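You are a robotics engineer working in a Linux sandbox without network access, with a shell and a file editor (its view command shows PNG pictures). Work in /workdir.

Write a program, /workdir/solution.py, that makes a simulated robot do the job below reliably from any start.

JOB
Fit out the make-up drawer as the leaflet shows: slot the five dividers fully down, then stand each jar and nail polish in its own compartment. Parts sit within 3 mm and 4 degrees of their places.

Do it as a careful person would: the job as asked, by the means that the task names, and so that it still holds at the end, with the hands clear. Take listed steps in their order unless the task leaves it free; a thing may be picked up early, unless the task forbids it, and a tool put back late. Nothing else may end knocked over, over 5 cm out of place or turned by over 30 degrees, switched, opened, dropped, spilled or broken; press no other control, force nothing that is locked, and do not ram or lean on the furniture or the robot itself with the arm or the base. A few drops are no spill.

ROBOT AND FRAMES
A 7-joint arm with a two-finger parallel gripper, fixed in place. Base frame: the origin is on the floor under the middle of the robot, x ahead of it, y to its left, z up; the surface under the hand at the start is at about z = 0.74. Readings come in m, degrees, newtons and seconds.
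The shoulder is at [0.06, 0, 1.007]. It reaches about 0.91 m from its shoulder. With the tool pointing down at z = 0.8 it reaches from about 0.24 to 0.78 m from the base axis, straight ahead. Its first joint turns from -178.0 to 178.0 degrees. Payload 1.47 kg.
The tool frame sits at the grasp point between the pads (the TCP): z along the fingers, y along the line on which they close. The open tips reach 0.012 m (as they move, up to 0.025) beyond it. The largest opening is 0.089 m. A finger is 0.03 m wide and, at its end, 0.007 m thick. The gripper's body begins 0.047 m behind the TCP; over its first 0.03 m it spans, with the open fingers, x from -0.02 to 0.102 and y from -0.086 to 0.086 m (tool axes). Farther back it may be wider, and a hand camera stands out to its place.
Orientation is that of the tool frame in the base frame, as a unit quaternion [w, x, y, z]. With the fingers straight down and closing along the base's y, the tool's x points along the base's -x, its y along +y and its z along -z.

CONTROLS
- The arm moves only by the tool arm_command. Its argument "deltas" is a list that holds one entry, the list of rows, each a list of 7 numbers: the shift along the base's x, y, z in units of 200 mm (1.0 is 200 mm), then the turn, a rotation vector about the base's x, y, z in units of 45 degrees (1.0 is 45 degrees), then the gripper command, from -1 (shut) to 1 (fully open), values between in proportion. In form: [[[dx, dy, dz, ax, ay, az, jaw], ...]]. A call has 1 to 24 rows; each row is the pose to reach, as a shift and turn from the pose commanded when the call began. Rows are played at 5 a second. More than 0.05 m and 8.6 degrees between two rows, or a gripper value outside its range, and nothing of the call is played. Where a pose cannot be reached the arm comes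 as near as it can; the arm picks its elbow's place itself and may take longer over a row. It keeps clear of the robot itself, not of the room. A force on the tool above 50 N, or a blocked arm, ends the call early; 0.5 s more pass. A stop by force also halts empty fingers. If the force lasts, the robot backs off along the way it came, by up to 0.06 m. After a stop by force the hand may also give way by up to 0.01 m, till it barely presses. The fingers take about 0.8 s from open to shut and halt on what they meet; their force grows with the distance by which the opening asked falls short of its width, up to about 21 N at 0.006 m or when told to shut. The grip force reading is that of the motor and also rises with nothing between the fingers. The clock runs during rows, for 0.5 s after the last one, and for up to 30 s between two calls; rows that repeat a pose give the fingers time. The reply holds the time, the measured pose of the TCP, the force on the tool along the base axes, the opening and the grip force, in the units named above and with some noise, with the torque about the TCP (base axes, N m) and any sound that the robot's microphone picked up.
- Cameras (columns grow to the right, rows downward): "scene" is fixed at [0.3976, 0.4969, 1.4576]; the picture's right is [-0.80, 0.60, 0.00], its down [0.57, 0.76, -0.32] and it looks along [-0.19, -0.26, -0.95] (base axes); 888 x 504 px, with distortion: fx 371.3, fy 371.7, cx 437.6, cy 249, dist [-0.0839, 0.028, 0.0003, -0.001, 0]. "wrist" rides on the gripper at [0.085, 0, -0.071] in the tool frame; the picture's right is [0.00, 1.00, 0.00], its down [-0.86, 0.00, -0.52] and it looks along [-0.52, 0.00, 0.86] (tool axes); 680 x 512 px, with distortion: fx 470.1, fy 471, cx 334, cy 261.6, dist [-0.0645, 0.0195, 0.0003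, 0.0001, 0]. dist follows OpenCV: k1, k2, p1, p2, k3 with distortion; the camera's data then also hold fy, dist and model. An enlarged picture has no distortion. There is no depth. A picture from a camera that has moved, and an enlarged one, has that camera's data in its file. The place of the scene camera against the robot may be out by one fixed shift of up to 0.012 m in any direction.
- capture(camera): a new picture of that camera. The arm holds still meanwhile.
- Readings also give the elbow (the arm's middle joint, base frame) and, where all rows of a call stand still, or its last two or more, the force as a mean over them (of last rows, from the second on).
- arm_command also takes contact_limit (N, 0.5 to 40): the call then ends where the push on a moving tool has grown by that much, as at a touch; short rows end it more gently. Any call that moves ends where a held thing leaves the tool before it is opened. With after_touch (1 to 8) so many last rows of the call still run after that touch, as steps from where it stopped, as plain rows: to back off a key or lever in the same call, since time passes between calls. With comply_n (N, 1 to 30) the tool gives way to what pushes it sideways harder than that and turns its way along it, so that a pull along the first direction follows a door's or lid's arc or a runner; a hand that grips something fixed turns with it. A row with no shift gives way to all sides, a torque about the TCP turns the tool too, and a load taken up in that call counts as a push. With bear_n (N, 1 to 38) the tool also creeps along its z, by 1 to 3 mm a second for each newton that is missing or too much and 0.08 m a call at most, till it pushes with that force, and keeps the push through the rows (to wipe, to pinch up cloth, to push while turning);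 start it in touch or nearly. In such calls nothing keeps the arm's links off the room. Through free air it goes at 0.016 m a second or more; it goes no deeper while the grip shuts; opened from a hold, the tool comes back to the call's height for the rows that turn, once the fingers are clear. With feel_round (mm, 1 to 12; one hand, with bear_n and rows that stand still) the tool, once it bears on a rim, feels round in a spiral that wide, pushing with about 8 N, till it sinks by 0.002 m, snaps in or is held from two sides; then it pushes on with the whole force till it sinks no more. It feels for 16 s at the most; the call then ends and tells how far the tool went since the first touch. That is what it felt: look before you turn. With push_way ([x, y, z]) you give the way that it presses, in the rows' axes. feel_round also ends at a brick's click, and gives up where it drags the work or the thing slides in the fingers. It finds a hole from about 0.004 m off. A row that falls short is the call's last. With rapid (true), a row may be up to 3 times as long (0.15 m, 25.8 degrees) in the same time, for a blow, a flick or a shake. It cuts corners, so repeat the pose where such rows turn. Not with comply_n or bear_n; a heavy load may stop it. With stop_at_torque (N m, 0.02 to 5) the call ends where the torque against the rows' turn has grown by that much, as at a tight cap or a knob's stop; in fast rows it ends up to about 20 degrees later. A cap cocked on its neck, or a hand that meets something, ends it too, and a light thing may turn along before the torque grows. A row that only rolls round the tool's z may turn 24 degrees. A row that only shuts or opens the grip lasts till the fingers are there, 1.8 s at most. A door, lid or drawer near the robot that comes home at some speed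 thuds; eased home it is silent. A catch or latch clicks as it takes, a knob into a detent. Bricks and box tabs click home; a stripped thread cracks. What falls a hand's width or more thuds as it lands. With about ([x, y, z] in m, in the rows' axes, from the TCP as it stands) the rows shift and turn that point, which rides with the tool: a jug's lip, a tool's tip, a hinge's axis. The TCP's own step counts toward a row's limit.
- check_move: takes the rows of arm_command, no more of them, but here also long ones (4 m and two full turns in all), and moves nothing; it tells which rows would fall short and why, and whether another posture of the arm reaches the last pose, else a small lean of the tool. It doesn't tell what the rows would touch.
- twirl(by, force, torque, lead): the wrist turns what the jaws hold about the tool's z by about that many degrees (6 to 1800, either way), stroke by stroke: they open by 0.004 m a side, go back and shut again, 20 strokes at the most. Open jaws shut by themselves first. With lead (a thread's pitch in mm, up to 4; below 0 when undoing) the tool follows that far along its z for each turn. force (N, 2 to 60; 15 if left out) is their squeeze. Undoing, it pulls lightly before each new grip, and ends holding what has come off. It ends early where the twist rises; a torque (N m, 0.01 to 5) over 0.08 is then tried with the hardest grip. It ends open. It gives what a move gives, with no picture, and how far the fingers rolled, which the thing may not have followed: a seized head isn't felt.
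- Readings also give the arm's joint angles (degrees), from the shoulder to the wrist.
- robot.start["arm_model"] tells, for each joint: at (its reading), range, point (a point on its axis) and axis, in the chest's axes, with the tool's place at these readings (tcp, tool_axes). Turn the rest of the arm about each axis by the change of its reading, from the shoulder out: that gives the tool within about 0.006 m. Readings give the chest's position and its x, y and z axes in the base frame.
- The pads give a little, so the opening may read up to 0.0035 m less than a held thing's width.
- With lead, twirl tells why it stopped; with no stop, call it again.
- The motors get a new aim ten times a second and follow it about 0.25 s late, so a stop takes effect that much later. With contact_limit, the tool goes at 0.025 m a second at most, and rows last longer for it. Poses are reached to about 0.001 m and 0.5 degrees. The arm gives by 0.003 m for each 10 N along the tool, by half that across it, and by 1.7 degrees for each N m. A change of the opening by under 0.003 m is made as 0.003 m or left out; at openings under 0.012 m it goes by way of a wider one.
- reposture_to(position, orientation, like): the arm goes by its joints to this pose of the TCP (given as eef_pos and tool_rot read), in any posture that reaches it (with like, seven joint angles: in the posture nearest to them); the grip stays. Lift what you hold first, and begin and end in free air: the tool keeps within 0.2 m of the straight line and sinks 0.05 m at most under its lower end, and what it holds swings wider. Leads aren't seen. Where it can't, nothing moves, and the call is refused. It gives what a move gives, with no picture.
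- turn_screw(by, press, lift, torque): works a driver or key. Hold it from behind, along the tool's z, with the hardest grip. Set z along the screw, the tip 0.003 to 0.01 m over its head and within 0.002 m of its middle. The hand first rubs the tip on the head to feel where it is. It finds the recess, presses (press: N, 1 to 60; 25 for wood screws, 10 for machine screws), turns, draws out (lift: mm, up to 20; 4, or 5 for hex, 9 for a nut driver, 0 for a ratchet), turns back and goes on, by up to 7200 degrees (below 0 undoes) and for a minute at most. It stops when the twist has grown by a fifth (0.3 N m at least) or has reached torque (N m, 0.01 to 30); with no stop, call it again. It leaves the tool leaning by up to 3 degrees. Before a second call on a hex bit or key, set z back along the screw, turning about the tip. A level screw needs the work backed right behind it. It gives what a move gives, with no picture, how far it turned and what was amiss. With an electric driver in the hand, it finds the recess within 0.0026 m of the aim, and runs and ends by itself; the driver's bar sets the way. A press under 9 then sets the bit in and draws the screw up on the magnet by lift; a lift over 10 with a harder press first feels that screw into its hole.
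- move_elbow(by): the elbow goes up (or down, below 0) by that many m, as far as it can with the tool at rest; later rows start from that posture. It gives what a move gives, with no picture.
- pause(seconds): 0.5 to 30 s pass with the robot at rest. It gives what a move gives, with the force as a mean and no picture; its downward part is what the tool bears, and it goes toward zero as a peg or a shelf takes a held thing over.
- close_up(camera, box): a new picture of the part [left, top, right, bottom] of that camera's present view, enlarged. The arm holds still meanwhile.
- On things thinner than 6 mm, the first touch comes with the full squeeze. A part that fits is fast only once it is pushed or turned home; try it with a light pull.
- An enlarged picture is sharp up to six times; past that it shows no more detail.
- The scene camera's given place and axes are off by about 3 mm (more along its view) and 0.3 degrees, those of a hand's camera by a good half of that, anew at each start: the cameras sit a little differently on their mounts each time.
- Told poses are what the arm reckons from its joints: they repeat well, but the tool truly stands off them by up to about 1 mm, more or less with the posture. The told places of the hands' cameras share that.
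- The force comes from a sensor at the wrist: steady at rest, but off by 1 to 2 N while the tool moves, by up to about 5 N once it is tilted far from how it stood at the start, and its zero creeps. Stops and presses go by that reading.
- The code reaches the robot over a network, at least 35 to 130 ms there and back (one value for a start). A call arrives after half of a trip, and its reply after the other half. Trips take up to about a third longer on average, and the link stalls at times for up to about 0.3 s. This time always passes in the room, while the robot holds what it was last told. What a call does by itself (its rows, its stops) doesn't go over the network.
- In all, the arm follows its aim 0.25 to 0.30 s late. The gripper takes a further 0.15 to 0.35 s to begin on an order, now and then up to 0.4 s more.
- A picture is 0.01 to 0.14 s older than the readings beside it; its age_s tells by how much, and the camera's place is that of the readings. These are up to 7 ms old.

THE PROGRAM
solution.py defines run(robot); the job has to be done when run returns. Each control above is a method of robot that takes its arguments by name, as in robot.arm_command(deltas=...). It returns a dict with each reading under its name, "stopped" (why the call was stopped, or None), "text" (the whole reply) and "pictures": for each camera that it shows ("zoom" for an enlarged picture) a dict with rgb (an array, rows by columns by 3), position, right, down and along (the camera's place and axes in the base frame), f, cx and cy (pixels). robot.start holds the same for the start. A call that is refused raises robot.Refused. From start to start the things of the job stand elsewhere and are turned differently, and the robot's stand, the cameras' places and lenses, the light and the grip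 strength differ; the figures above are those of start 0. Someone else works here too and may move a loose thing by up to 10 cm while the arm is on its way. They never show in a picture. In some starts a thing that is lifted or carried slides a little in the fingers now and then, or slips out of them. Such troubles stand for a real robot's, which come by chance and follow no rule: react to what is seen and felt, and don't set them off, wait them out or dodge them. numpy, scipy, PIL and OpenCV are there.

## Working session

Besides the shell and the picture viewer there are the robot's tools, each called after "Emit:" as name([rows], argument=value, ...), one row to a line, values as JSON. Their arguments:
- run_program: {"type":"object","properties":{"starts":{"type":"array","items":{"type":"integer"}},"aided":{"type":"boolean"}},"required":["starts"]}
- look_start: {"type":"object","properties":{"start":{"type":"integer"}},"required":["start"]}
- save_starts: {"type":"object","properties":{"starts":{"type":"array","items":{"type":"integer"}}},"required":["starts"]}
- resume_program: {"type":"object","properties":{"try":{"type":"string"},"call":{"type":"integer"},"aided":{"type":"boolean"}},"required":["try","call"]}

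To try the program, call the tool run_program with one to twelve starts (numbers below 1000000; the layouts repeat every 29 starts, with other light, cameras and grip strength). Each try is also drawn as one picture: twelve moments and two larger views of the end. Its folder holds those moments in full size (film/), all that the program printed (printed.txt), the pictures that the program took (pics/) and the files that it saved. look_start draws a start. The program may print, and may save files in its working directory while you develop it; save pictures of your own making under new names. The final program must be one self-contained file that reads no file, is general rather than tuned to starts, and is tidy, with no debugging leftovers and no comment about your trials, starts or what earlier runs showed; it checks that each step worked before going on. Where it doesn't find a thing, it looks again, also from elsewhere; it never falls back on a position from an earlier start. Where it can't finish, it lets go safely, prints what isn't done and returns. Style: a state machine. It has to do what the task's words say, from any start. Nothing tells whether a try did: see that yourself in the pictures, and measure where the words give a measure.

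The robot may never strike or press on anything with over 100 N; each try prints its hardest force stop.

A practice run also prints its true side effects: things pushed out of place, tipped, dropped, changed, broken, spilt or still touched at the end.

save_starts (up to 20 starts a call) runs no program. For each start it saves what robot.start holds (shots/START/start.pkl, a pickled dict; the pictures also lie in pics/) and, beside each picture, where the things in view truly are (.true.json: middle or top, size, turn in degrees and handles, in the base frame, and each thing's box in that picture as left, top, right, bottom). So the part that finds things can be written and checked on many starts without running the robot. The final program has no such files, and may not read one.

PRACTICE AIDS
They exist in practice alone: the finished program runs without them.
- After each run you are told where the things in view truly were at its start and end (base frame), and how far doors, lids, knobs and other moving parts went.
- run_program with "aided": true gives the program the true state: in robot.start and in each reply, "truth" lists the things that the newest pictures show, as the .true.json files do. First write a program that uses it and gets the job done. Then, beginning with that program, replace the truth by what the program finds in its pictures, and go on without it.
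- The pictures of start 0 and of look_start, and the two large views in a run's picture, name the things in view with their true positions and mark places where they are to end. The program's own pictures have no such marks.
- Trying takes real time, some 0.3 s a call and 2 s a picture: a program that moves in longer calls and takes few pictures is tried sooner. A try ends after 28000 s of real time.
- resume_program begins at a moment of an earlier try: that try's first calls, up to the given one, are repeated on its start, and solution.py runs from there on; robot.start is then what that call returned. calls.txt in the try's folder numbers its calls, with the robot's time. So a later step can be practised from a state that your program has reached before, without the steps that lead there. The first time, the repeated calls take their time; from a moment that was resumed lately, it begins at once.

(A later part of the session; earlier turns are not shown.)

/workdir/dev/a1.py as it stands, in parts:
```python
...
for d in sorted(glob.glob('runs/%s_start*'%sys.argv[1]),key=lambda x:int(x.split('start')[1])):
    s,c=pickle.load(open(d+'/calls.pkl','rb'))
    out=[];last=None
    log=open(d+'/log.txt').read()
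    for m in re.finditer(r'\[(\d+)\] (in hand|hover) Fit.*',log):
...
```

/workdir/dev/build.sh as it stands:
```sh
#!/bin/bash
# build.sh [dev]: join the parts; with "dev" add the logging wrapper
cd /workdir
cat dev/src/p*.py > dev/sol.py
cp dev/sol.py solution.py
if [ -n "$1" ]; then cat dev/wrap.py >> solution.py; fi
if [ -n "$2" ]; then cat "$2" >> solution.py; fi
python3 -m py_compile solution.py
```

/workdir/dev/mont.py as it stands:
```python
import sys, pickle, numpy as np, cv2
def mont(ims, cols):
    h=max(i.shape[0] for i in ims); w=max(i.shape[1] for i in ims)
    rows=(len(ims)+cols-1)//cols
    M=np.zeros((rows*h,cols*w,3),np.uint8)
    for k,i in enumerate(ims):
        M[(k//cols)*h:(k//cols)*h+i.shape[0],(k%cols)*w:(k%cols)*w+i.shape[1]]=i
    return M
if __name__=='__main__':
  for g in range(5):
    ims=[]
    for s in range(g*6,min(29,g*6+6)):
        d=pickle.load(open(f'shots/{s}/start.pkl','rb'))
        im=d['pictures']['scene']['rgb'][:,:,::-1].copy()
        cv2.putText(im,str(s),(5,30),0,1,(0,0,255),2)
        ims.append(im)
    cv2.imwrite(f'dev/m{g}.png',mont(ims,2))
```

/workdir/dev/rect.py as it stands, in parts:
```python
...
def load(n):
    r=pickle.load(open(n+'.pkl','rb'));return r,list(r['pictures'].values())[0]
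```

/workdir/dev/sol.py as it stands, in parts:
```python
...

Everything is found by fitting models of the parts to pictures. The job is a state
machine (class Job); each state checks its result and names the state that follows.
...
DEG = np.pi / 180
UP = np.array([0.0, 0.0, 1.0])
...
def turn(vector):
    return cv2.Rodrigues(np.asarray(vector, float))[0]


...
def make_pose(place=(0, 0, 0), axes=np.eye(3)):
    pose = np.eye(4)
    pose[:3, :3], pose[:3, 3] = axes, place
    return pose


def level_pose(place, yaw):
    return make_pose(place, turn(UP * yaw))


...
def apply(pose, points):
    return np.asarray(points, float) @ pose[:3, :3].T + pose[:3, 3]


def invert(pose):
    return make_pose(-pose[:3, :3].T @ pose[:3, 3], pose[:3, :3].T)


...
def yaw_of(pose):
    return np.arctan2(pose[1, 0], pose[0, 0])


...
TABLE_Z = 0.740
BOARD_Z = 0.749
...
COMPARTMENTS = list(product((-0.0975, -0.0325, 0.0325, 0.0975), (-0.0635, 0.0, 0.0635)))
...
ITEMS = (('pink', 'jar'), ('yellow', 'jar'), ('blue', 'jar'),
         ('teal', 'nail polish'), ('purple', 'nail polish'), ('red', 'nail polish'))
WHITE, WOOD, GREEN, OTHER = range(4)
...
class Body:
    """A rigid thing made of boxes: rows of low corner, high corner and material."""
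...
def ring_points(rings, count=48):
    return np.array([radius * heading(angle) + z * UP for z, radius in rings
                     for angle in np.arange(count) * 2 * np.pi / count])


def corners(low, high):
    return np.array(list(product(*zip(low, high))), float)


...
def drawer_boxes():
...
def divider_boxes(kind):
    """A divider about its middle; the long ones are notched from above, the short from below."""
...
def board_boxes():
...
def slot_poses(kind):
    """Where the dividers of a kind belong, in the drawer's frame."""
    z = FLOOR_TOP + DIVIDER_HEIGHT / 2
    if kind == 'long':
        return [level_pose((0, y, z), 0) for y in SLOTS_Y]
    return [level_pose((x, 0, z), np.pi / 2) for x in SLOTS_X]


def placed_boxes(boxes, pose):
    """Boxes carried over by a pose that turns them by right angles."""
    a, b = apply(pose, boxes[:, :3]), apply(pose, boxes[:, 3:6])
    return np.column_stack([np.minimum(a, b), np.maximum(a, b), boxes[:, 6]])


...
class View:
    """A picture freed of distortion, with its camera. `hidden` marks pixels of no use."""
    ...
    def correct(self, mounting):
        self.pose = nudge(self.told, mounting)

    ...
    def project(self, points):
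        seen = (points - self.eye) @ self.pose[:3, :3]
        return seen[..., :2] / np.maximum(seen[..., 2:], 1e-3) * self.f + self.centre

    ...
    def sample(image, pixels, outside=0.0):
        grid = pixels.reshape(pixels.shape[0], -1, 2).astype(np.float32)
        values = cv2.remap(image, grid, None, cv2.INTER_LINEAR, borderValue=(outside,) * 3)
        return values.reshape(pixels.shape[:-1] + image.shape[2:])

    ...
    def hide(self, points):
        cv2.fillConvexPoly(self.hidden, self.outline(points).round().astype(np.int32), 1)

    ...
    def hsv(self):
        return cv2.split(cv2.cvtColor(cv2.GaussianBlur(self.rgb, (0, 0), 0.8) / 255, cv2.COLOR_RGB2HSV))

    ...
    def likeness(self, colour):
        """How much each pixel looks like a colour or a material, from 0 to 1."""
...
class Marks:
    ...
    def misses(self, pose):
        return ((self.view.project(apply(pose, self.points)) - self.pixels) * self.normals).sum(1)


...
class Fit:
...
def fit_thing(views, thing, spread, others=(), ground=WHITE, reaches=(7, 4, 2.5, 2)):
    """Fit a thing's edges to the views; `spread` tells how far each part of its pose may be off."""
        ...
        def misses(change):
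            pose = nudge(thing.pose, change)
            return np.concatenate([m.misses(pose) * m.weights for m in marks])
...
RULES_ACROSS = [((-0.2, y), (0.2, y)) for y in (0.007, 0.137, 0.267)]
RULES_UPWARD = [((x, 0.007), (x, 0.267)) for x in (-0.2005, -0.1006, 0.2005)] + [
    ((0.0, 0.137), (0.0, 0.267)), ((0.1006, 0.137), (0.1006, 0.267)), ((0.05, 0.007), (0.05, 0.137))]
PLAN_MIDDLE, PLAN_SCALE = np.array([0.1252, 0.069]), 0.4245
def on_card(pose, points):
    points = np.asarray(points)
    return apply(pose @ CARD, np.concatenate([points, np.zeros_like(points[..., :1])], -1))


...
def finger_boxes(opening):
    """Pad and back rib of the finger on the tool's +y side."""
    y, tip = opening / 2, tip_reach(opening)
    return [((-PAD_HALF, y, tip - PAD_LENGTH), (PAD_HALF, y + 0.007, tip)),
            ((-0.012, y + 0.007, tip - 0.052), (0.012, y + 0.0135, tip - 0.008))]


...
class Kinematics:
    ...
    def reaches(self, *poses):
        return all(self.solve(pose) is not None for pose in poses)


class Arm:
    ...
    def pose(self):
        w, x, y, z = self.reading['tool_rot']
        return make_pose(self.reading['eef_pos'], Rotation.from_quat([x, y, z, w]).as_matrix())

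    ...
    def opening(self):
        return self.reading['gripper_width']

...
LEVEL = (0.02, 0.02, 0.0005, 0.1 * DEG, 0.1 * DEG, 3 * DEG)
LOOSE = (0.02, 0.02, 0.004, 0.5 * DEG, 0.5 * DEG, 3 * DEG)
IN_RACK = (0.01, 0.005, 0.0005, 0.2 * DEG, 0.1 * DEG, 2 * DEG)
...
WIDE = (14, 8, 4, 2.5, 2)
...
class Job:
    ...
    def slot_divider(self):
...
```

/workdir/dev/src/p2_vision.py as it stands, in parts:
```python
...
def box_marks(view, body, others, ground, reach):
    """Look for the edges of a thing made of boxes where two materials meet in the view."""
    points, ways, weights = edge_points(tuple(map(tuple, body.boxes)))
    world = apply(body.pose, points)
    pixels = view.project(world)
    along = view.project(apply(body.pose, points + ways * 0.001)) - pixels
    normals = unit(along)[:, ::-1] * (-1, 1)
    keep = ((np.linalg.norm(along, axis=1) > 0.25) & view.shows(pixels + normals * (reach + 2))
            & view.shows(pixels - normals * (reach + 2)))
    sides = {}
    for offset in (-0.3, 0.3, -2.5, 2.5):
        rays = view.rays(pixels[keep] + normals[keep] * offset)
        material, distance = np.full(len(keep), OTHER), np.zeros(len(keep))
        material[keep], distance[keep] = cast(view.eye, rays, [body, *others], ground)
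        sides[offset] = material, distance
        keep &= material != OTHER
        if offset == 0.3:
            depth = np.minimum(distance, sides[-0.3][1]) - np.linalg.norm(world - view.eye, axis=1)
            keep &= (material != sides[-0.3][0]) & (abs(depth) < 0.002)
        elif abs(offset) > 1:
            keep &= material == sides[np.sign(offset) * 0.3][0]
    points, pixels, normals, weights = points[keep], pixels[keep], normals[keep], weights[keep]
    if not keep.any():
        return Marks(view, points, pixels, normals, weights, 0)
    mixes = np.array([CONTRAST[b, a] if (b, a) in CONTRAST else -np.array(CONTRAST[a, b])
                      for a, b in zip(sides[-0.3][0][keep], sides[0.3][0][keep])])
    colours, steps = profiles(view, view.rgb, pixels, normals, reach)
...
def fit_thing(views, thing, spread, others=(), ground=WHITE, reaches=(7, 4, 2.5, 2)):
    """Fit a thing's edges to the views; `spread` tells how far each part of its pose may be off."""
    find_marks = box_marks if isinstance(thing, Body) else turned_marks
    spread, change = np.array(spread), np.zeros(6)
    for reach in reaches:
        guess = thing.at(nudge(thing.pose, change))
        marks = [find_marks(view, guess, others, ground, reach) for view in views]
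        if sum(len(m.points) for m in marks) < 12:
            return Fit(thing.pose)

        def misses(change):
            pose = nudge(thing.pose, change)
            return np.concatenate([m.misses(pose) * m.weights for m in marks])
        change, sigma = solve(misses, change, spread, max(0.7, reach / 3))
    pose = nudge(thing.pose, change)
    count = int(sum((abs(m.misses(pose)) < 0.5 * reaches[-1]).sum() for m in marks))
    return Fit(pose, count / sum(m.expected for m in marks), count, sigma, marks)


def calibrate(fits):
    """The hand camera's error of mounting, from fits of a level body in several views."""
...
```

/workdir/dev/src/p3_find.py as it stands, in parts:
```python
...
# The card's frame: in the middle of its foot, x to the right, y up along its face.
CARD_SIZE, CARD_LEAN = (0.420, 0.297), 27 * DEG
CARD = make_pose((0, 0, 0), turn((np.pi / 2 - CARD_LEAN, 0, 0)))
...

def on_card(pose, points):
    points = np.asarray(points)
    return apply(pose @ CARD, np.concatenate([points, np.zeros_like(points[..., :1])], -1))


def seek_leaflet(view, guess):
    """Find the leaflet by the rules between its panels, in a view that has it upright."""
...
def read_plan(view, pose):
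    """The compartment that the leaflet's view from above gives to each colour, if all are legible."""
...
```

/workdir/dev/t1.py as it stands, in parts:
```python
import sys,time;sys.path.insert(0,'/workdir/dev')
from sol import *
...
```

```bash
cd /workdir; for s in 0 3 5 7 9 12 16 18 20 23 28; do echo -n "$s: "; grep -E "seated" runs/012_start$s/log.txt | sed -E 's/.*seated ([-0-9.]+) .*\) \[ *([-0-9.e]+) +([-0-9.e]+).*/h=\1 x=\2 y=\3/' | awk '{printf "%s %s %s | ", substr($1,1,6),substr($2,1,6),substr($3,1,6)}'; grep -c SNAG runs/012_start$s/log.txt; done; grep -h "check Fit" runs/012_start{7,28,3}/log.txt | cut -c1-160; grep -h "in hand" runs/012_start{7,23,18}/log.txt | cut -d' ' -f7-40; cat > dev/dv.py <<'E'
import sys,pickle,glob,json,os; sys.path.insert(0,'/workdir/dev')
from sol import *
from mont import mont
class Run:
    def __init__(self,d):
        self.d=d; self.start,self.calls=pickle.load(open(d+'/calls.pkl','rb')); self.log=open(d+'/log.txt').read()
        caps=[i for i,(n,k,r) in enumerate(self.calls) if isinstance(r,dict) and r['pictures']]
        files=sorted(f for f in glob.glob(d+'/pics/*.png') if not os.path.basename(f).startswith('000'))
        files.sort(key=lambda f:int(os.path.basename(f).split('_')[0]))
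        self.files=dict(zip([c+1 for c in caps],files[len(files)-len(caps):]))
        import re
        m=re.search(r'mounting \[(.*)\]',self.log)
        self.mounting=np.array(m.group(1).split(),float)*[1e-3,1e-3,1e-3,DEG,DEG,DEG] if m else np.zeros(6)
    def reading(self,n):
        k=n-1
        while not(isinstance(self.calls[k][2],dict) and 'eef_pos' in self.calls[k][2]): k-=1
        return self.calls[k][2]
    def tool(self,n):
        r=self.reading(n); w,x,y,z=r['tool_rot']; return make_pose(r['eef_pos'],Rotation.from_quat([x,y,z,w]).as_matrix())
    def truth(self,n): return self.calls[n-1][2].get('truth',[])
    def view(self,n):
        cam,p=list(self.calls[n-1][2]['pictures'].items())[0]
        v=View({**p,'rgb':cv2.imread(self.files[n])[:,:,::-1].copy()})
        if cam=='wrist':
            v.correct(self.mounting)
            for (low,high),side in product(finger_boxes(self.reading(n)['gripper_width']),(1,-1)):
                v.hide(apply(self.tool(n),corners(np.subtract(low,0.001),np.add(high,0.001))*(1,side,1)))
        return v
    def fitpose(self,tag,before=10**9):
        import re
        ms=[m for m in re.finditer(r'\[(\d+)\] %s (?:Fit|P)\(\[([^\]]*)\] yaw (\S+)'%tag,self.log) if int(m.group(1))<=before]
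        m=ms[-1]; p=np.array(m.group(2).split(),float)/1e3
        return level_pose(p,float(m.group(3))*DEG)
def draw(view,fit=None,k=0,scale=1):
    im=view.rgb[:,:,::-1].astype(np.uint8).copy()
    im[view.hidden>0]//=2
    im=cv2.resize(im,None,fx=scale,fy=scale)
    for f in (fit if isinstance(fit,list) else [fit]):
      if f is not None:
        for m in f.marks:
            if m.view is view:
                for p,e in zip(m.pixels,m.misses(f.pose)):
                    cv2.circle(im,tuple(((p+.5)*scale-.5).round().astype(int)),1,(0,255,0) if abs(e)<1 else (0,0,255),-1)
    return im
E
python3 - <<'E'
import sys; sys.path.insert(0,'/workdir/dev')
from dv import *
ims=[]
r=Run('/workdir/runs/012_start0'); v=r.view(115); D=r.fitpose('drawer',110); D[2,3]=BOARD_Z
B=Body(np.vstack([drawer_boxes()]+[placed_boxes(divider_boxes('long'),p) for p in slot_poses('long')]),D)
held=Body(divider_boxes('short'),r.tool(115)@make_pose((0,0,0.025),turn((np.pi,0,0))))
f=fit_thing([v],B,LEVEL,[held]); print(f.support,f.count); ims.append(draw(v,f))
r=Run('/workdir/runs/012_start9'); v=r.view(96); P=r.fitpose('divider'); 
f=fit_thing([v],Body(divider_boxes('short'),P),IN_RACK,[Body(board_boxes(),r.fitpose('board'))]); print(f.support,f.count); ims.append(draw(v,f))
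cv2.imwrite('/workdir/dev/m0.png',mont(ims,2))
E
```

```text
0: h=0.15 x=-2.1 y=-0.0 | h=-0.4 x=-1.5 y=-0.7 | 7
3: h=0.72 x=0. y=0.48 | h=0.52 x=-0.7 y=0.16 | h=-0.2 x=-0.7 y=0. | h=0.02 x=-0.6 y=-0.7 | 15
5: h=-0.2 x=0. y=0. | h=0.12 x=-1.4 y=0. | h=0.52 x=-1.0 y=-0.4 | h=-0.1 x=0. y=0. | 15
7: h=4.86 x=0.03 y=0. | h=0.02 x=1.4 y=-0. | h=-0.3 x=0. y=0.26 | h=4.62 x=-0.7 y=-0.2 | h=0.22 x=-0.7 y=0. | 4
9: h=0.48 x=-1.4 y=0. | h=-0.5 x=0. y=-0.4 | 2
12: h=0.32 x=0. y=0.18 | h=0.12 x=2.26 y=0.7 | 21
16: h=0.02 x=-2.3 y=0. | h=-0.3 x=-0.7 y=-0. | 4
18: h=2.42 x=-2.3 y=-1.3 | h=0.02 x=-2.3 y=-0.3 | 7
20: h=0.12 x=-1.5 y=0. | h=0.02 x=-1.4 y=0. | 4
23: h=1.06 x=1.46 y=0.04 | h=5.07 x=0.52 y=0.00 | 9
28: h=-0.4 x=-0. y=0.06 | h=-0.4 x=0.07 y=0.06 | h=0.82 x=-0.0 y=0.08 | h=0.52 x=-2.1 y=0. | h=0.32 x=0.01 y=-0.4 | 4
[55] check Fit([480.2 260.6 775. ] yaw 90.62 tilt 0.12 sup 0.91 n 89 sig [0.09 0.22 0.31 0.22 0.15 0.09]) P([479.9 261.  775. ] yaw 90.63 tilt 0.0)
[100] check Fit([544.1 262.  774.3] yaw 90.67 tilt 0.45 sup 0.75 n 55 sig [0.11 0.24 0.35 0.42 0.18 0.1 ]) P([543.7 261.6 775. ] yaw 90.67 tilt 0.0)
[148] check Fit([510.9 326.1 772.2] yaw 0.64 tilt 1.74 sup 0.72 n 21 sig [0.5  0.3  0.45 0.41 0.23 0.1 ]) P([510.9 326.  775. ] yaw 0.64 tilt 0.0)
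[193] check Fit([511.6 261.4 775.1] yaw 0.61 tilt 0.63 sup 0.81 n 35 sig [0.5  0.3  0.42 0.29 0.21 0.1 ]) P([511.6 261.5 775. ] yaw 0.61 tilt 0.0)
[238] check Fit([512.2 196.4 772. ] yaw 0.63 tilt 1.78 sup 0.78 n 21 sig [0.5  0.3  0.46 0.44 0.23 0.1 ]) P([512.2 196.3 775. ] yaw 0.63 tilt 0.0)
[53] check Fit([223.3 473.  774.2] yaw 134.14 tilt 1.07 sup 0.99 n 74 sig [0.1  0.23 0.33 0.26 0.15 0.09]) P([223.3 472.3 775. ] yaw 134.13 tilt 0.0)
[92] check Fit([269.7 516.8 774.5] yaw 134.15 tilt 1.13 sup 0.72 n 56 sig [0.1  0.23 0.32 0.3  0.18 0.1 ]) P([269.3 516.7 775. ] yaw 134.15 tilt 0.0)
[135] check Fit([201.2 541.1 771.5] yaw 44.14 tilt 2.09 sup 0.54 n 15 sig [0.5  0.3  0.47 0.45 0.23 0.1 ]) P([201.2 541.1 775. ] yaw 44.14 tilt 0.0)
[181] check Fit([246.3 494.5 772.6] yaw 44.15 tilt 1.73 sup 0.58 n 19 sig [0.5  0.3  0.45 0.4  0.22 0.1 ]) P([246.3 494.5 775. ] yaw 44.16 tilt 0.0)
[225] check Fit([291.7 447.6 772.1] yaw 44.16 tilt 1.91 sup 0.73 n 22 sig [0.5  0.3  0.45 0.43 0.22 0.1 ]) P([291.8 447.6 775. ] yaw 44.17 tilt 0.0)
[52] check Fit([276.1 419.8 772.2] yaw 135.09 tilt 1.60 sup 0.70 n 46 sig [0.1  0.24 0.35 0.35 0.17 0.1 ]) P([276.4 419.1 775. ] yaw 135.08 tilt 0.0)
[91] check Fit([321.  464.6 771.7] yaw 135.07 tilt 1.66 sup 0.48 n 31 sig [0.12 0.26 0.41 0.45 0.18 0.1 ]) P([321.1 464.2 775. ] yaw 135.07 tilt 0.0)
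[134] check Fit([253.  487.5 771. ] yaw 45.05 tilt 2.43 sup 0.59 n 17 sig [0.5  0.3  0.46 0.43 0.23 0.1 ]) P([253.  487.5 775. ] yaw 45.06 tilt 0.0)
[177] check Fit([298.8 441.6 771.8] yaw 45.08 tilt 2.32 sup 0.65 n 20 sig [0.5  0.3  0.45 0.38 0.23 0.1 ]) P([298.8 441.6 775. ] yaw 45.08 tilt 0.0)
yaw 90.34 tilt 4.78 sup 0.85 n 17 sig [0.2  0.17 1.96 0.24 1.82 0.14]) [-0.06 -0.24  1.54  0.11 -4.66 -0.3 ]
868. ] yaw 90.20 tilt 4.07 sup 0.83 n 15 sig [0.2  0.17 2.12 0.23 2.11 0.15]) [-0.03 -0.46  3.49  0.02 -3.66 -0.29]
yaw 0.57 tilt 0.32 sup 0.00 n 0 sig [1000.  1000.  1000.    57.3   57.3   57.3]) [0. 0. 0. 0. 0. 0.]
yaw 0.46 tilt 0.32 sup 0.00 n 0 sig [1000.  1000.  1000.    57.3   57.3   57.3]) [0. 0. 0. 0. 0. 0.]
] yaw 0.69 tilt 0.11 sup 0.00 n 0 sig [1000.  1000.  1000.    57.3   57.3   57.3]) [0. 0. 0. 0. 0. 0.]
] yaw 134.30 tilt 1.47 sup 0.96 n 23 sig [0.2  0.15 2.37 0.22 2.35 0.13]) [-0.01 -0.02 -1.84 -0.08 -1.62 -0.04]
yaw 134.21 tilt 1.12 sup 0.88 n 23 sig [0.18 0.16 2.11 0.2  1.44 0.14]) [-0.12 -0.06 -2.5   0.1   1.36  0.13]
yaw 135.48 tilt 3.02 sup 0.70 n 14 sig [0.19 0.2  2.84 0.25 2.2  0.17]) [0.07 0.21 1.13 0.02 3.29 0.24]
yaw 135.64 tilt 2.57 sup 0.70 n 14 sig [0.19 0.2  2.81 0.25 2.16 0.16]) [ 0.08  0.15  1.23 -0.01  2.47  0.31]
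0.4444444444444444 116
0.54 27
```

View /workdir/dev/m0.png

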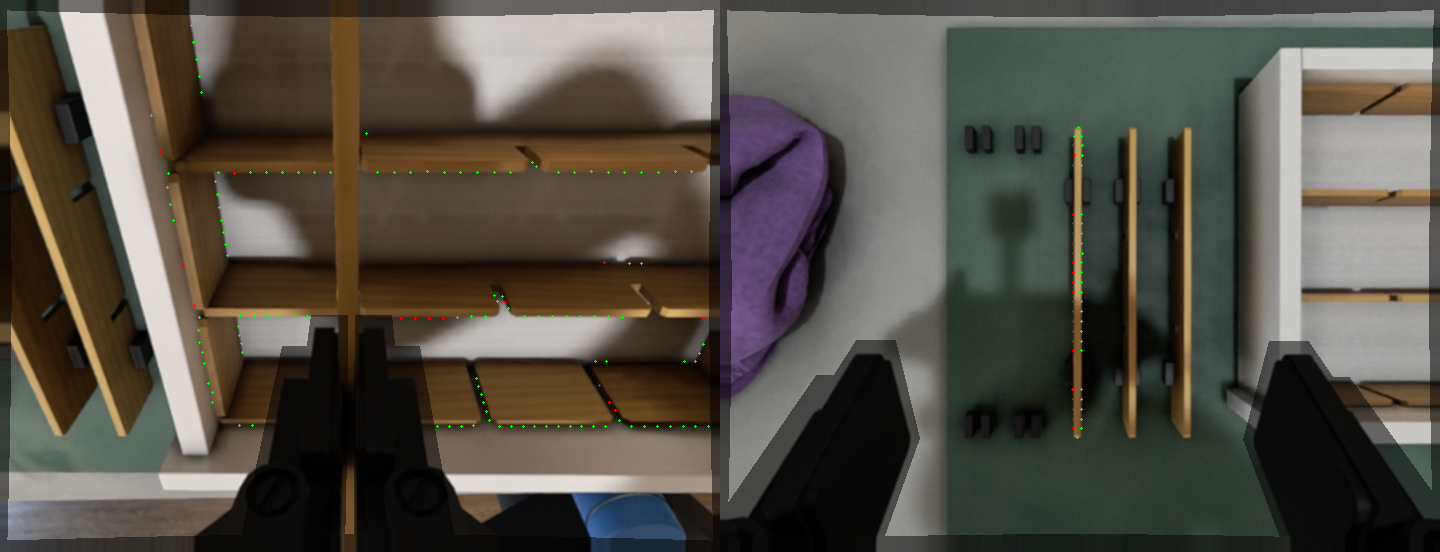

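```bash
cd /workdir; python3 - <<'E'
s=open('dev/src/p2_vision.py').read()
s=s.replace("keep &= (material != sides[-0.3][0]) & (abs(depth) < 0.002)","keep &= (material != sides[-0.3][0]) & (abs(depth) < 0.002) & (abs(distance - sides[-0.3][1]) > 0.003)")
s=s.replace("Look for the edges of a thing made of boxes where two materials meet in the view.","Look for the edges of a thing made of boxes where it stands out against another material.")
s=s.replace("abs(m.misses(pose)) < 0.5 * reaches[-1]","abs(m.misses(pose)) < 1.5")
open('dev/src/p2_vision.py','w').write(s)
E
dev/build.sh dev; cat > dev/a2.py <<'E'
import sys; sys.path.insert(0,'/workdir/dev')
from dv import *
import re
from multiprocessing import Pool
def one(d):
    r=Run(d); out=[]
    ns=[int(m.group(1)) for m in re.finditer(r'\[(\d+)\] drawer Fit',r.log)][:4]
    D=r.fitpose('drawer',ns[3]); D[2,3]=BOARD_Z
    old=r.mounting; r.mounting=np.zeros(6)
    fits=[fit_thing([r.view(n)],Body(drawer_boxes(),D),LOOSE,[],GREEN,WIDE) for n in ns]
    r.mounting=calibrate(fits)
    txt='%s sup %s m %s | '%(d[-7:],np.round([f.support for f in fits],2),np.r_[r.mounting[:3]*1e3,r.mounting[3:]/DEG].round(2))
    B=r.fitpose('board'); B[2,3]=BOARD_Z
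    for m in re.finditer(r'\[(\d+)\] == find_divider (\w+).*\n\[(\d+)\] divider Fit',r.log):
        n=int(m.group(3)); P=r.fitpose('divider',n)
        f=fit_thing([r.view(n)],Body(divider_boxes(m.group(2)),P),IN_RACK,[Body(board_boxes(),B)])
        t=min([t for t in r.truth(n) if 'divider' in t['name']],key=lambda t:np.linalg.norm(t['centre']-P[:3,3]))
        e=apply(invert(f.pose),t['centre'])*1e3; txt+='%.1f(%.2f) '%(e[0],f.support); out.append(e)
    sup=[]
    for m in re.finditer(r'== slot_divider.*\n\[(\d+)\] drawer',r.log):
        n=int(m.group(1)); k=len(sup)
        bx=[placed_boxes(divider_boxes(kk),p) for kk in ('long','short') for p in slot_poses(kk)][:k]
        held=Body(divider_boxes('long' if k<2 else 'short'),level_pose(r.tool(n)[:3,3]-UP*.025,yaw_of(r.tool(n))))
        f=fit_thing([r.view(n)],Body(np.vstack([drawer_boxes()]+bx),D),LEVEL,[held,Body(board_boxes(),B)]); sup.append('%.2f/%d'%(f.support,f.count))
    return txt+' '.join(sup),out
with Pool(6) as p: R=p.map(one,sorted(glob.glob('runs/012_*')))
for t,o in R: print(t)
e=np.vstack([o for t,o in R]); print(e.mean(0),e.std(0))
E
nproc; python3 dev/a2.py
```

```text
2
_start0 sup [0.97 0.77 0.84 0.83] m [ 0.98  0.87 -1.4   0.07 -0.02 -0.18] | 2.0(1.00) 1.2(1.00) 1.0(1.00) 0.87/54 0.88/89 0.79/77
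start12 sup [0.96 0.91 0.84 0.87] m [-1.39  1.83 -4.28  0.04 -0.15 -0.12] | -0.4(1.00) -0.1(1.00) 0.5(1.00) 0.83/64 0.90/111 0.86/86
start16 sup [0.97 0.86 0.82 0.84] m [-1.14  0.38 -1.46 -0.01 -0.03  0.04] | 1.2(1.00) 1.3(1.00) 1.6(1.00) 0.84/65 0.86/102 0.84/83
start18 sup [0.96 0.84 0.8  0.81] m [-0.99  0.47 -1.24  0.28  0.02  0.02] | 2.1(1.00) 1.8(1.00) 2.3(1.00) 0.84/63 0.88/103 0.79/78
start20 sup [0.97 0.86 0.83 0.81] m [-0.76  1.82  2.04  0.06 -0.11 -0.03] | 1.7(1.00) 0.5(1.00) 1.3(0.88) 0.80/59 0.86/101 0.75/73
start23 sup [0.95 0.83 0.79 0.81] m [-1.21  1.87  2.8   0.15 -0.05 -0.1 ] | 1.0(1.00) 1.9(1.00) 2.0(1.00) 0.86/56 0.85/79 0.70/69
start28 sup [0.96 0.84 0.89 0.92] m [ 1.9   0.02  2.27  0.13 -0.13 -0.07] | 1.2(1.00) 0.9(1.00) 0.5(1.00) 0.6(1.00) 0.3(1.00) 0.83/49 0.89/102 0.86/86 0.85/83 0.89/80
_start3 sup [0.96 0.89 0.82 0.85] m [-0.16  0.35 -3.54 -0.09 -0.01 -0.11] | -0.6(1.00) -0.1(1.00) -0.3(1.00) -0.7(1.00) -0.7(1.00) 0.81/64 0.86/103 0.88/88 0.83/89 0.83/80
_start5 sup [0.96 0.84 0.86 0.85] m [-1.74  0.95 -1.03  0.08  0.1   0.09] | 0.5(1.00) 0.7(1.00) 1.0(1.00) 1.0(1.00) 1.4(1.00) 0.82/62 0.84/101 0.87/85 0.85/90 0.85/81
_start7 sup [0.97 0.84 0.89 0.89] m [-1.35 -0.16 -0.27  0.13 -0.11 -0.12] | -1.4(1.00) -0.3(1.00) -1.0(1.00) -0.8(1.00) -0.4(1.00) 0.90/53 0.86/100 0.94/93 0.82/85 0.87/83
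_start8 sup [0.99 0.86 0.83 0.84] m [ 1.17  0.37 -1.54 -0.03 -0.08  0.13] | -0.3(1.00) 0.90/57
_start9 sup [0.95 0.84 0.81 0.82] m [-2.28  1.96 -2.52 -0.   -0.02 -0.11] | 1.6(1.00) 0.9(1.00) 0.0(0.86) 0.87/52 0.82/100
[ 0.63369483  0.02781432 -0.62902987] [0.94694531 0.73364857 0.26562595]
```

```bash
cd /workdir; cat > dev/a3.py <<'E'
import sys; sys.path.insert(0,'/workdir/dev')
from dv import *
import re
ims=[]
for d in sorted(glob.glob('runs/012_*')):
    r=Run(d); n=int(re.search(r'\[(\d+)\] leaflet',r.log).group(1)); v=r.view(n); P=r.fitpose('leaflet')
    t=[t for t in r.truth(n) if t['name']=='drawer leaflet'][0]
    true=level_pose((*t['centre'][:2],TABLE_Z),t['yaw']*DEG)@level_pose((0,-0.0965,0),0)
    disc = ring_points(((0, 0.0045), (0, 0.006)), 12)[:, :2]
    px = v.project(on_card(P, PLAN_MIDDLE + PLAN_SCALE * np.array(COMPARTMENTS)[:, None] + disc))
    sh=np.array([v.sample(v.likeness(c),px).mean(1) for c,_ in ITEMS])
    hs=[ (int(np.median(v.sample(v.hsv[0],px)[k])),round(float(np.median(v.sample(v.hsv[1],px)[k])),2)) for k in (2,11,5,9,7,0)]
    print(d[-7:],((invert(true)@P)[:2,3]*1e3).round(1),sh[range(6),[2,11,5,9,7,0]].round(2),hs)
    if len(ims)<4:
        s=.0007; X,Y=np.meshgrid(np.arange(-.23,.23,s),np.arange(.31,-.02,-s))
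        im=v.sample(v.rgb,v.project(on_card(P,np.stack([X,Y],-1))))[:,:,::-1].astype(np.uint8).copy()
        f=lambda p:(int((p[0]+.23)/s),int((.31-p[1])/s))
        for a,b in RULES_ACROSS+RULES_UPWARD:
            for q in np.linspace(a,b,12): cv2.circle(im,f(q),1,(0,0,255),-1)
        for c in COMPARTMENTS: cv2.circle(im,f(PLAN_MIDDLE+PLAN_SCALE*np.array(c)),2,(0,255,0),-1)
        ims.append(im)
cv2.imwrite('dev/m0.png',mont(ims,2))
E
python3 dev/a3.py
```

```text
_start0 [0.  7.7] [1.   0.87 0.98 0.   0.04 0.1 ] [(352, 0.4), (43, 0.73), (213, 0.57), (61, 0.15), (286, 0.12), (12, 0.33)]
start12 [-0.5  8.4] [1.   1.   1.   0.19 0.3  0.2 ] [(347, 0.4), (44, 0.73), (215, 0.61), (161, 0.16), (273, 0.18), (130, 0.28)]
start16 [1.1 7.4] [1.   0.94 0.99 0.07 0.21 0.12] [(341, 0.37), (46, 0.69), (215, 0.64), (162, 0.07), (257, 0.16), (345, 0.16)]
start18 [1.6 3.1] [1.   1.   1.   0.   0.12 0.04] [(350, 0.39), (45, 0.72), (213, 0.58), (145, 0.16), (279, 0.19), (6, 0.32)]
start20 [1.7 6.4] [1.   1.   1.   0.02 0.21 0.  ] [(339, 0.35), (48, 0.69), (214, 0.66), (177, 0.15), (248, 0.19), (341, 0.22)]
start23 [-0.5  6.6] [1.   1.   1.   0.01 0.17 0.01] [(342, 0.33), (48, 0.68), (215, 0.61), (169, 0.19), (260, 0.15), (43, 0.16)]
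start28 [1.  7.5] [1.   0.95 1.   0.1  0.33 0.27] [(353, 0.41), (43, 0.75), (213, 0.57), (113, 0.14), (291, 0.21), (9, 0.36)]
_start3 [-0.9  3.6] [0.96 0.92 0.86 0.05 0.28 0.39] [(349, 0.39), (44, 0.71), (214, 0.59), (166, 0.32), (277, 0.21), (8, 0.52)]
_start5 [0.5 7.5] [1.   0.99 1.   0.01 0.18 0.08] [(347, 0.36), (46, 0.69), (215, 0.59), (103, 0.11), (271, 0.11), (31, 0.19)]
_start7 [1.8 2.4] [0.95 1.   0.91 0.45 0.4  0.62] [(351, 0.38), (45, 0.72), (214, 0.56), (166, 0.46), (281, 0.27), (1, 0.6)]
_start8 [0.8 8.6] [1.   1.   1.   0.   0.13 0.03] [(344, 0.36), (46, 0.69), (215, 0.59), (164, 0.17), (268, 0.15), (38, 0.23)]
_start9 [0.7 7.5] [1.   1.   1.   0.   0.04 0.11] [(351, 0.39), (44, 0.74), (214, 0.59), (130, 0.15), (284, 0.12), (9, 0.34)]
```

View /workdir/dev/m0.png

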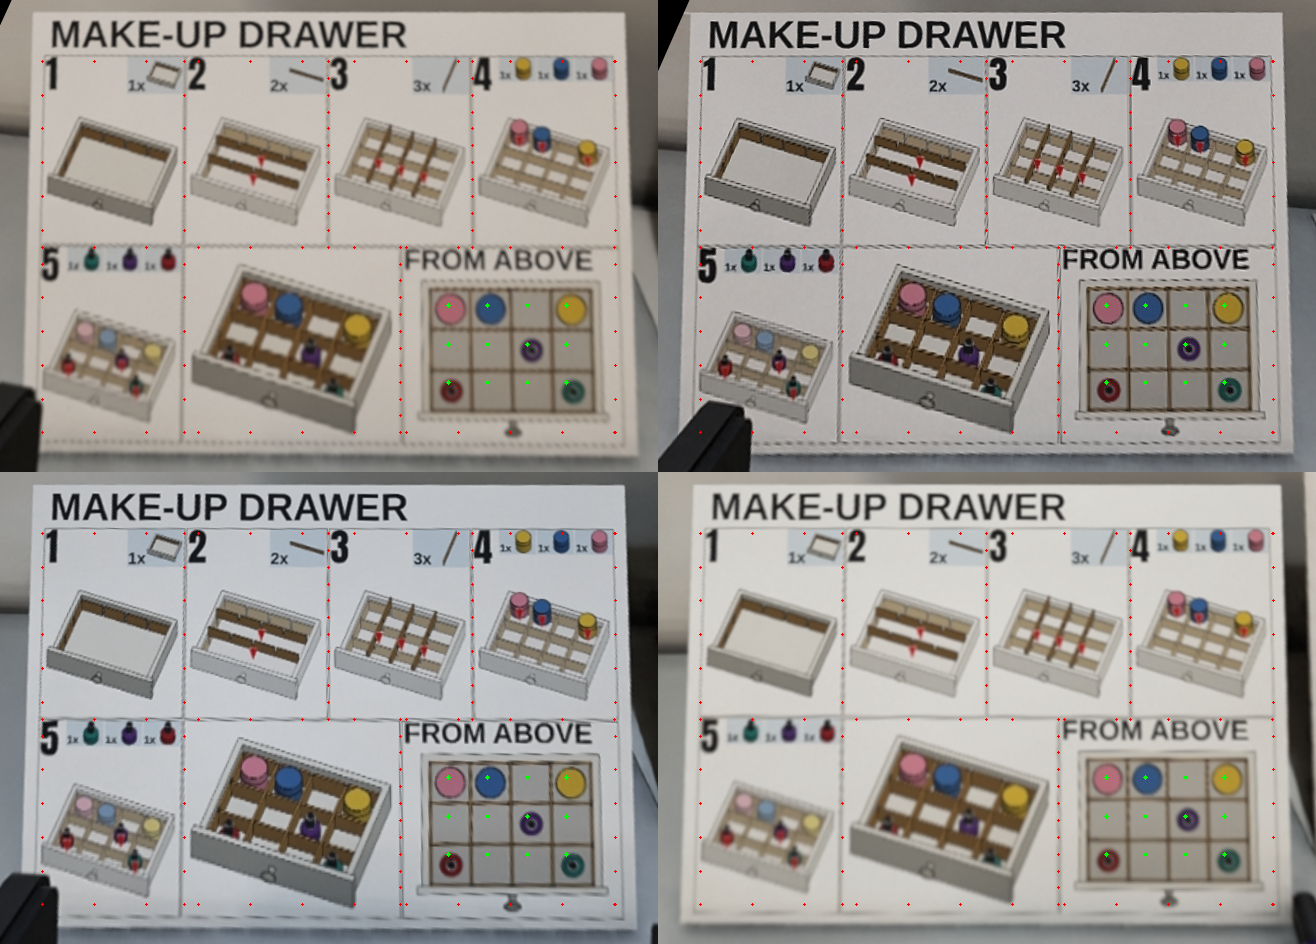

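```bash
cd /workdir; cat > dev/a4.py <<'E'
import sys; sys.path.insert(0,'/workdir/dev')
from dv import *
import re
from scipy.optimize import minimize
V=[]
for d in sorted(glob.glob('runs/012_*')):
    r=Run(d); n=int(re.search(r'\[(\d+)\] leaflet',r.log).group(1)); v=r.view(n); P=r.fitpose('leaflet')
    t=[t for t in r.truth(n) if t['name']=='drawer leaflet'][0]
    true=level_pose((*t['centre'][:2],TABLE_Z),yaw_of(P))@level_pose((0,-0.0965,0),0)
    V.append((v,true))
def prof(lean,pts):
    C=make_pose((0,0,0),turn((np.pi/2-lean*DEG,0,0)))
    return np.mean([v.sample(v.darkness,v.project(apply(P@C,np.concatenate([pts,0*pts[...,:1]],-1)))) for v,P in V],0)
from scipy.signal import find_peaks
for lean in (27,30,33,36):
    xs=np.arange(-.225,.225,.0004); out=[]
    for y0,y1 in ((.01,.02),(.14,.15),(.225,.24)):
        X,Y=np.meshgrid(xs,np.linspace(y0,y1,8)); p=prof(lean,np.stack([X,Y],-1)).mean(0)
        k=xs[find_peaks(p,prominence=.02)[0]]*1e3; out.append([round(k[abs(k-a).argmin()],1) for a in (-200,-100,200)])
    ys=np.arange(-.02,.33,.0004); X,Y=np.meshgrid(np.linspace(-.098,-.094,5),ys); p=prof(lean,np.stack([X,Y],-1)).mean(1)
    print(lean,np.array(out).tolist(),(ys[find_peaks(p,prominence=.02)[0]]*1e3).round(1))
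    X,Y=np.meshgrid(np.arange(.05,.21,.001),np.arange(0,.125,.001)); C=make_pose((0,0,0),turn((np.pi/2-lean*DEG,0,0)))
    o=[]
    for c in ('blue','yellow','purple','teal'):
        m=np.mean([v.sample(v.likeness(c),v.project(apply(P@C,np.stack([X,Y,0*X],-1)))) for v,P in V],0)**3
        o.append((round((m*X).sum()/m.sum()*1e3,1),round((m*Y).sum()/m.sum()*1e3,1)))
    print('   ',np.array(o).tolist())
E
python3 dev/a4.py
```

```text
27 [[-202.6, -101.8, 202.2], [-192.6, -99.8, 198.2], [-196.6, -99.0, 196.6]] [ -0.4  10.8  54.4 145.2 184.4 254.4 268.4 283.2]
    [[111.3, 101.9], [166.4, 101.7], [138.8, 74.3], [167.0, 46.2]]
30 [[-203.0, -101.8, 202.6], [-196.6, -101.8, 202.6], [-202.6, -101.8, 202.6]] [ -0.4  54.8 141.6 182.  252.  269.2 281.6]
    [[112.6, 98.8], [168.5, 98.6], [140.2, 71.8], [168.1, 44.5]]
33 [[-203.4, -102.2, 203.0], [-206.2, -103.8, 206.2], [-209.0, -105.4, 208.2]] [ -0.4  59.6 138.4 174.8 250.  257.2 268.4 286. ]
    [[113.8, 96.1], [170.4, 95.9], [141.4, 69.6], [169.0, 42.8]]
36 [[-203.4, -102.2, 203.4], [-210.6, -106.2, 209.0], [-215.8, -108.6, 107.8]] [ -0.4  58.  135.6 171.6 248.  266.4 285.6 295.2]
    [[115.0, 93.7], [172.3, 93.6], [142.6, 67.7], [169.9, 41.7]]
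```

```bash
cd /workdir; python3 - <<'E'
s=open('dev/src/p3_find.py').read()
a=s.index('CARD_SIZE, CARD_LEAN'); b=s.index('def on_card')
s=s[:a]+'''CARD = make_pose((0, 0, 0), turn((60 * DEG, 0, 0)))
CARD_HALF, CARD_HEIGHT = 0.213, 0.306
RULES_ACROSS = [((-0.2, y), (0.2, y)) for y in (0.010, 0.1416, 0.2735)]
RULES_UPWARD = [((x, 0.010), (x, 0.2735)) for x in (-0.2026, -0.1018, 0.2026)] + [
    ((0.0, 0.1416), (0.0, 0.2735)), ((0.1018, 0.1416), (0.1018, 0.2735)), ((0.0508, 0.010), (0.0508, 0.1416))]
PLAN_MIDDLE, PLAN_SCALE = np.array([0.1265, 0.0717]), 0.429


'''+s[b:]
open('dev/src/p3_find.py','w').write(s)
E
dev/build.sh dev; cat > dev/a3.py <<'E'
import sys; sys.path.insert(0,'/workdir/dev')
from dv import *
import re
for d in sorted(glob.glob('runs/012_*')):
    r=Run(d); n=int(re.search(r'\[(\d+)\] leaflet',r.log).group(1)); v=r.view(n); D=r.fitpose('drawer',n); D[2,3]=TABLE_Z
    P,sc=seek_leaflet(v,D@level_pose((0,.24,0),0))
    t=[t for t in r.truth(n) if t['name']=='drawer leaflet'][0]
    true=level_pose((*t['centre'][:2],TABLE_Z),t['yaw']*DEG)@level_pose((0,-0.0965,0),0)
    disc = ring_points(((0, 0.0045), (0, 0.006)), 12)[:, :2]
    px = v.project(on_card(P, PLAN_MIDDLE + PLAN_SCALE * np.array(COMPARTMENTS)[:, None] + disc))
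    sh=np.array([v.sample(v.likeness(c),px).mean(1) for c,_ in ITEMS])
    P2,sc2=seek_leaflet(v,D@level_pose((-.15,.10,0),0))
    print(d[-7:],round(sc,2),round(sc2,2),((invert(true)@P)[:2,3]*1e3).round(1),round(yaw_of(invert(true)@P)/DEG,1),sh[range(6),[2,11,5,9,7,0]].round(2),read_plan(v,P) is not None,((invert(D)@P)[:2,3]*1e3).round())
    m=re.search(r'\[(\d+)\] COLLECT',r.log)
    if m:
        n=[k for k in r.files if k>int(m.group(1))][1]; v=r.view(n)
        P2,sc2=seek_leaflet(v,D@level_pose((.46,.26,0),0)); t=[t for t in r.truth(n) if t['name']=='chest leaflet']
        print('   chest',sc2,((invert(D)@P2)[:2,3]*1e3).round(),yaw_of(invert(D)@P2)/DEG,[(apply(invert(D),t['centre']).round(3),t['size']) for t in t])
        cv2.imwrite('dev/m0.png',draw(v))
E
python3 dev/a3.py
```

```text
_start0 0.77 0.52 [-0.5 -1.5] 0.1 [1.   0.92 1.   0.   0.08 0.25] False [ -5. 213.]
start12 0.84 0.6 [-0.9 -0.8] -0.4 [1.   1.   1.   0.46 0.67 0.62] True [-32. 215.]
start16 0.83 0.58 [ 0.9 -2.5] 0.3 [1.   1.   1.   0.44 0.71 0.4 ] True [ -7. 191.]
start18 0.69 0.25 [ 1.1 -4.7] 0.2 [1.   1.   1.   0.   0.17 0.08] False [ -9. 222.]
start20 0.78 0.47 [ 1. -2.] 0.3 [1.   1.   1.   0.04 0.48 0.  ] False [ 24. 226.]
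start23 0.78 0.35 [-1.8 -2.8] -0.1 [1.   1.   1.   0.02 0.29 0.01] False [-75. 213.]
start28 0.87 0.61 [ 1.1 -0.9] 0.5 [1.   0.95 1.   0.33 0.53 0.63] True [-20. 212.]
   chest 0.8051584959030151 [483. 266.] 1.1999999999999984 [(array([0.48 , 0.362, 0.133]), [0.42, 0.193, 0.265])]
_start3 0.85 0.27 [-0.9  0.7] 0.4 [1.   1.   1.   0.14 0.64 0.57] False [ -8. 241.]
_start5 0.82 0.42 [-0.2 -1.7] -0.3 [1.   1.   1.   0.12 0.6  0.29] False [ 23. 211.]
_start7 0.84 0.55 [ 0.9 -0.5] -0.2 [1.   1.   1.   0.48 0.55 0.64] True [-52. 211.]
   chest 0.8050364851951599 [477. 267.] -0.39999999999999997 [(array([0.475, 0.362, 0.133]), [0.42, 0.193, 0.265])]
_start8 0.78 0.57 [-0.2 -0.4] -0.3 [1.   1.   1.   0.   0.23 0.03] False [-58. 208.]
_start9 0.77 0.55 [ 0.7 -0.3] -0.4 [1.   1.   1.   0.   0.09 0.26] False [-14. 199.]
   chest 0.717606782913208 [461. 259.] 0.2000000000000025 [(array([0.46 , 0.356, 0.133]), [0.42, 0.193, 0.265])]
```

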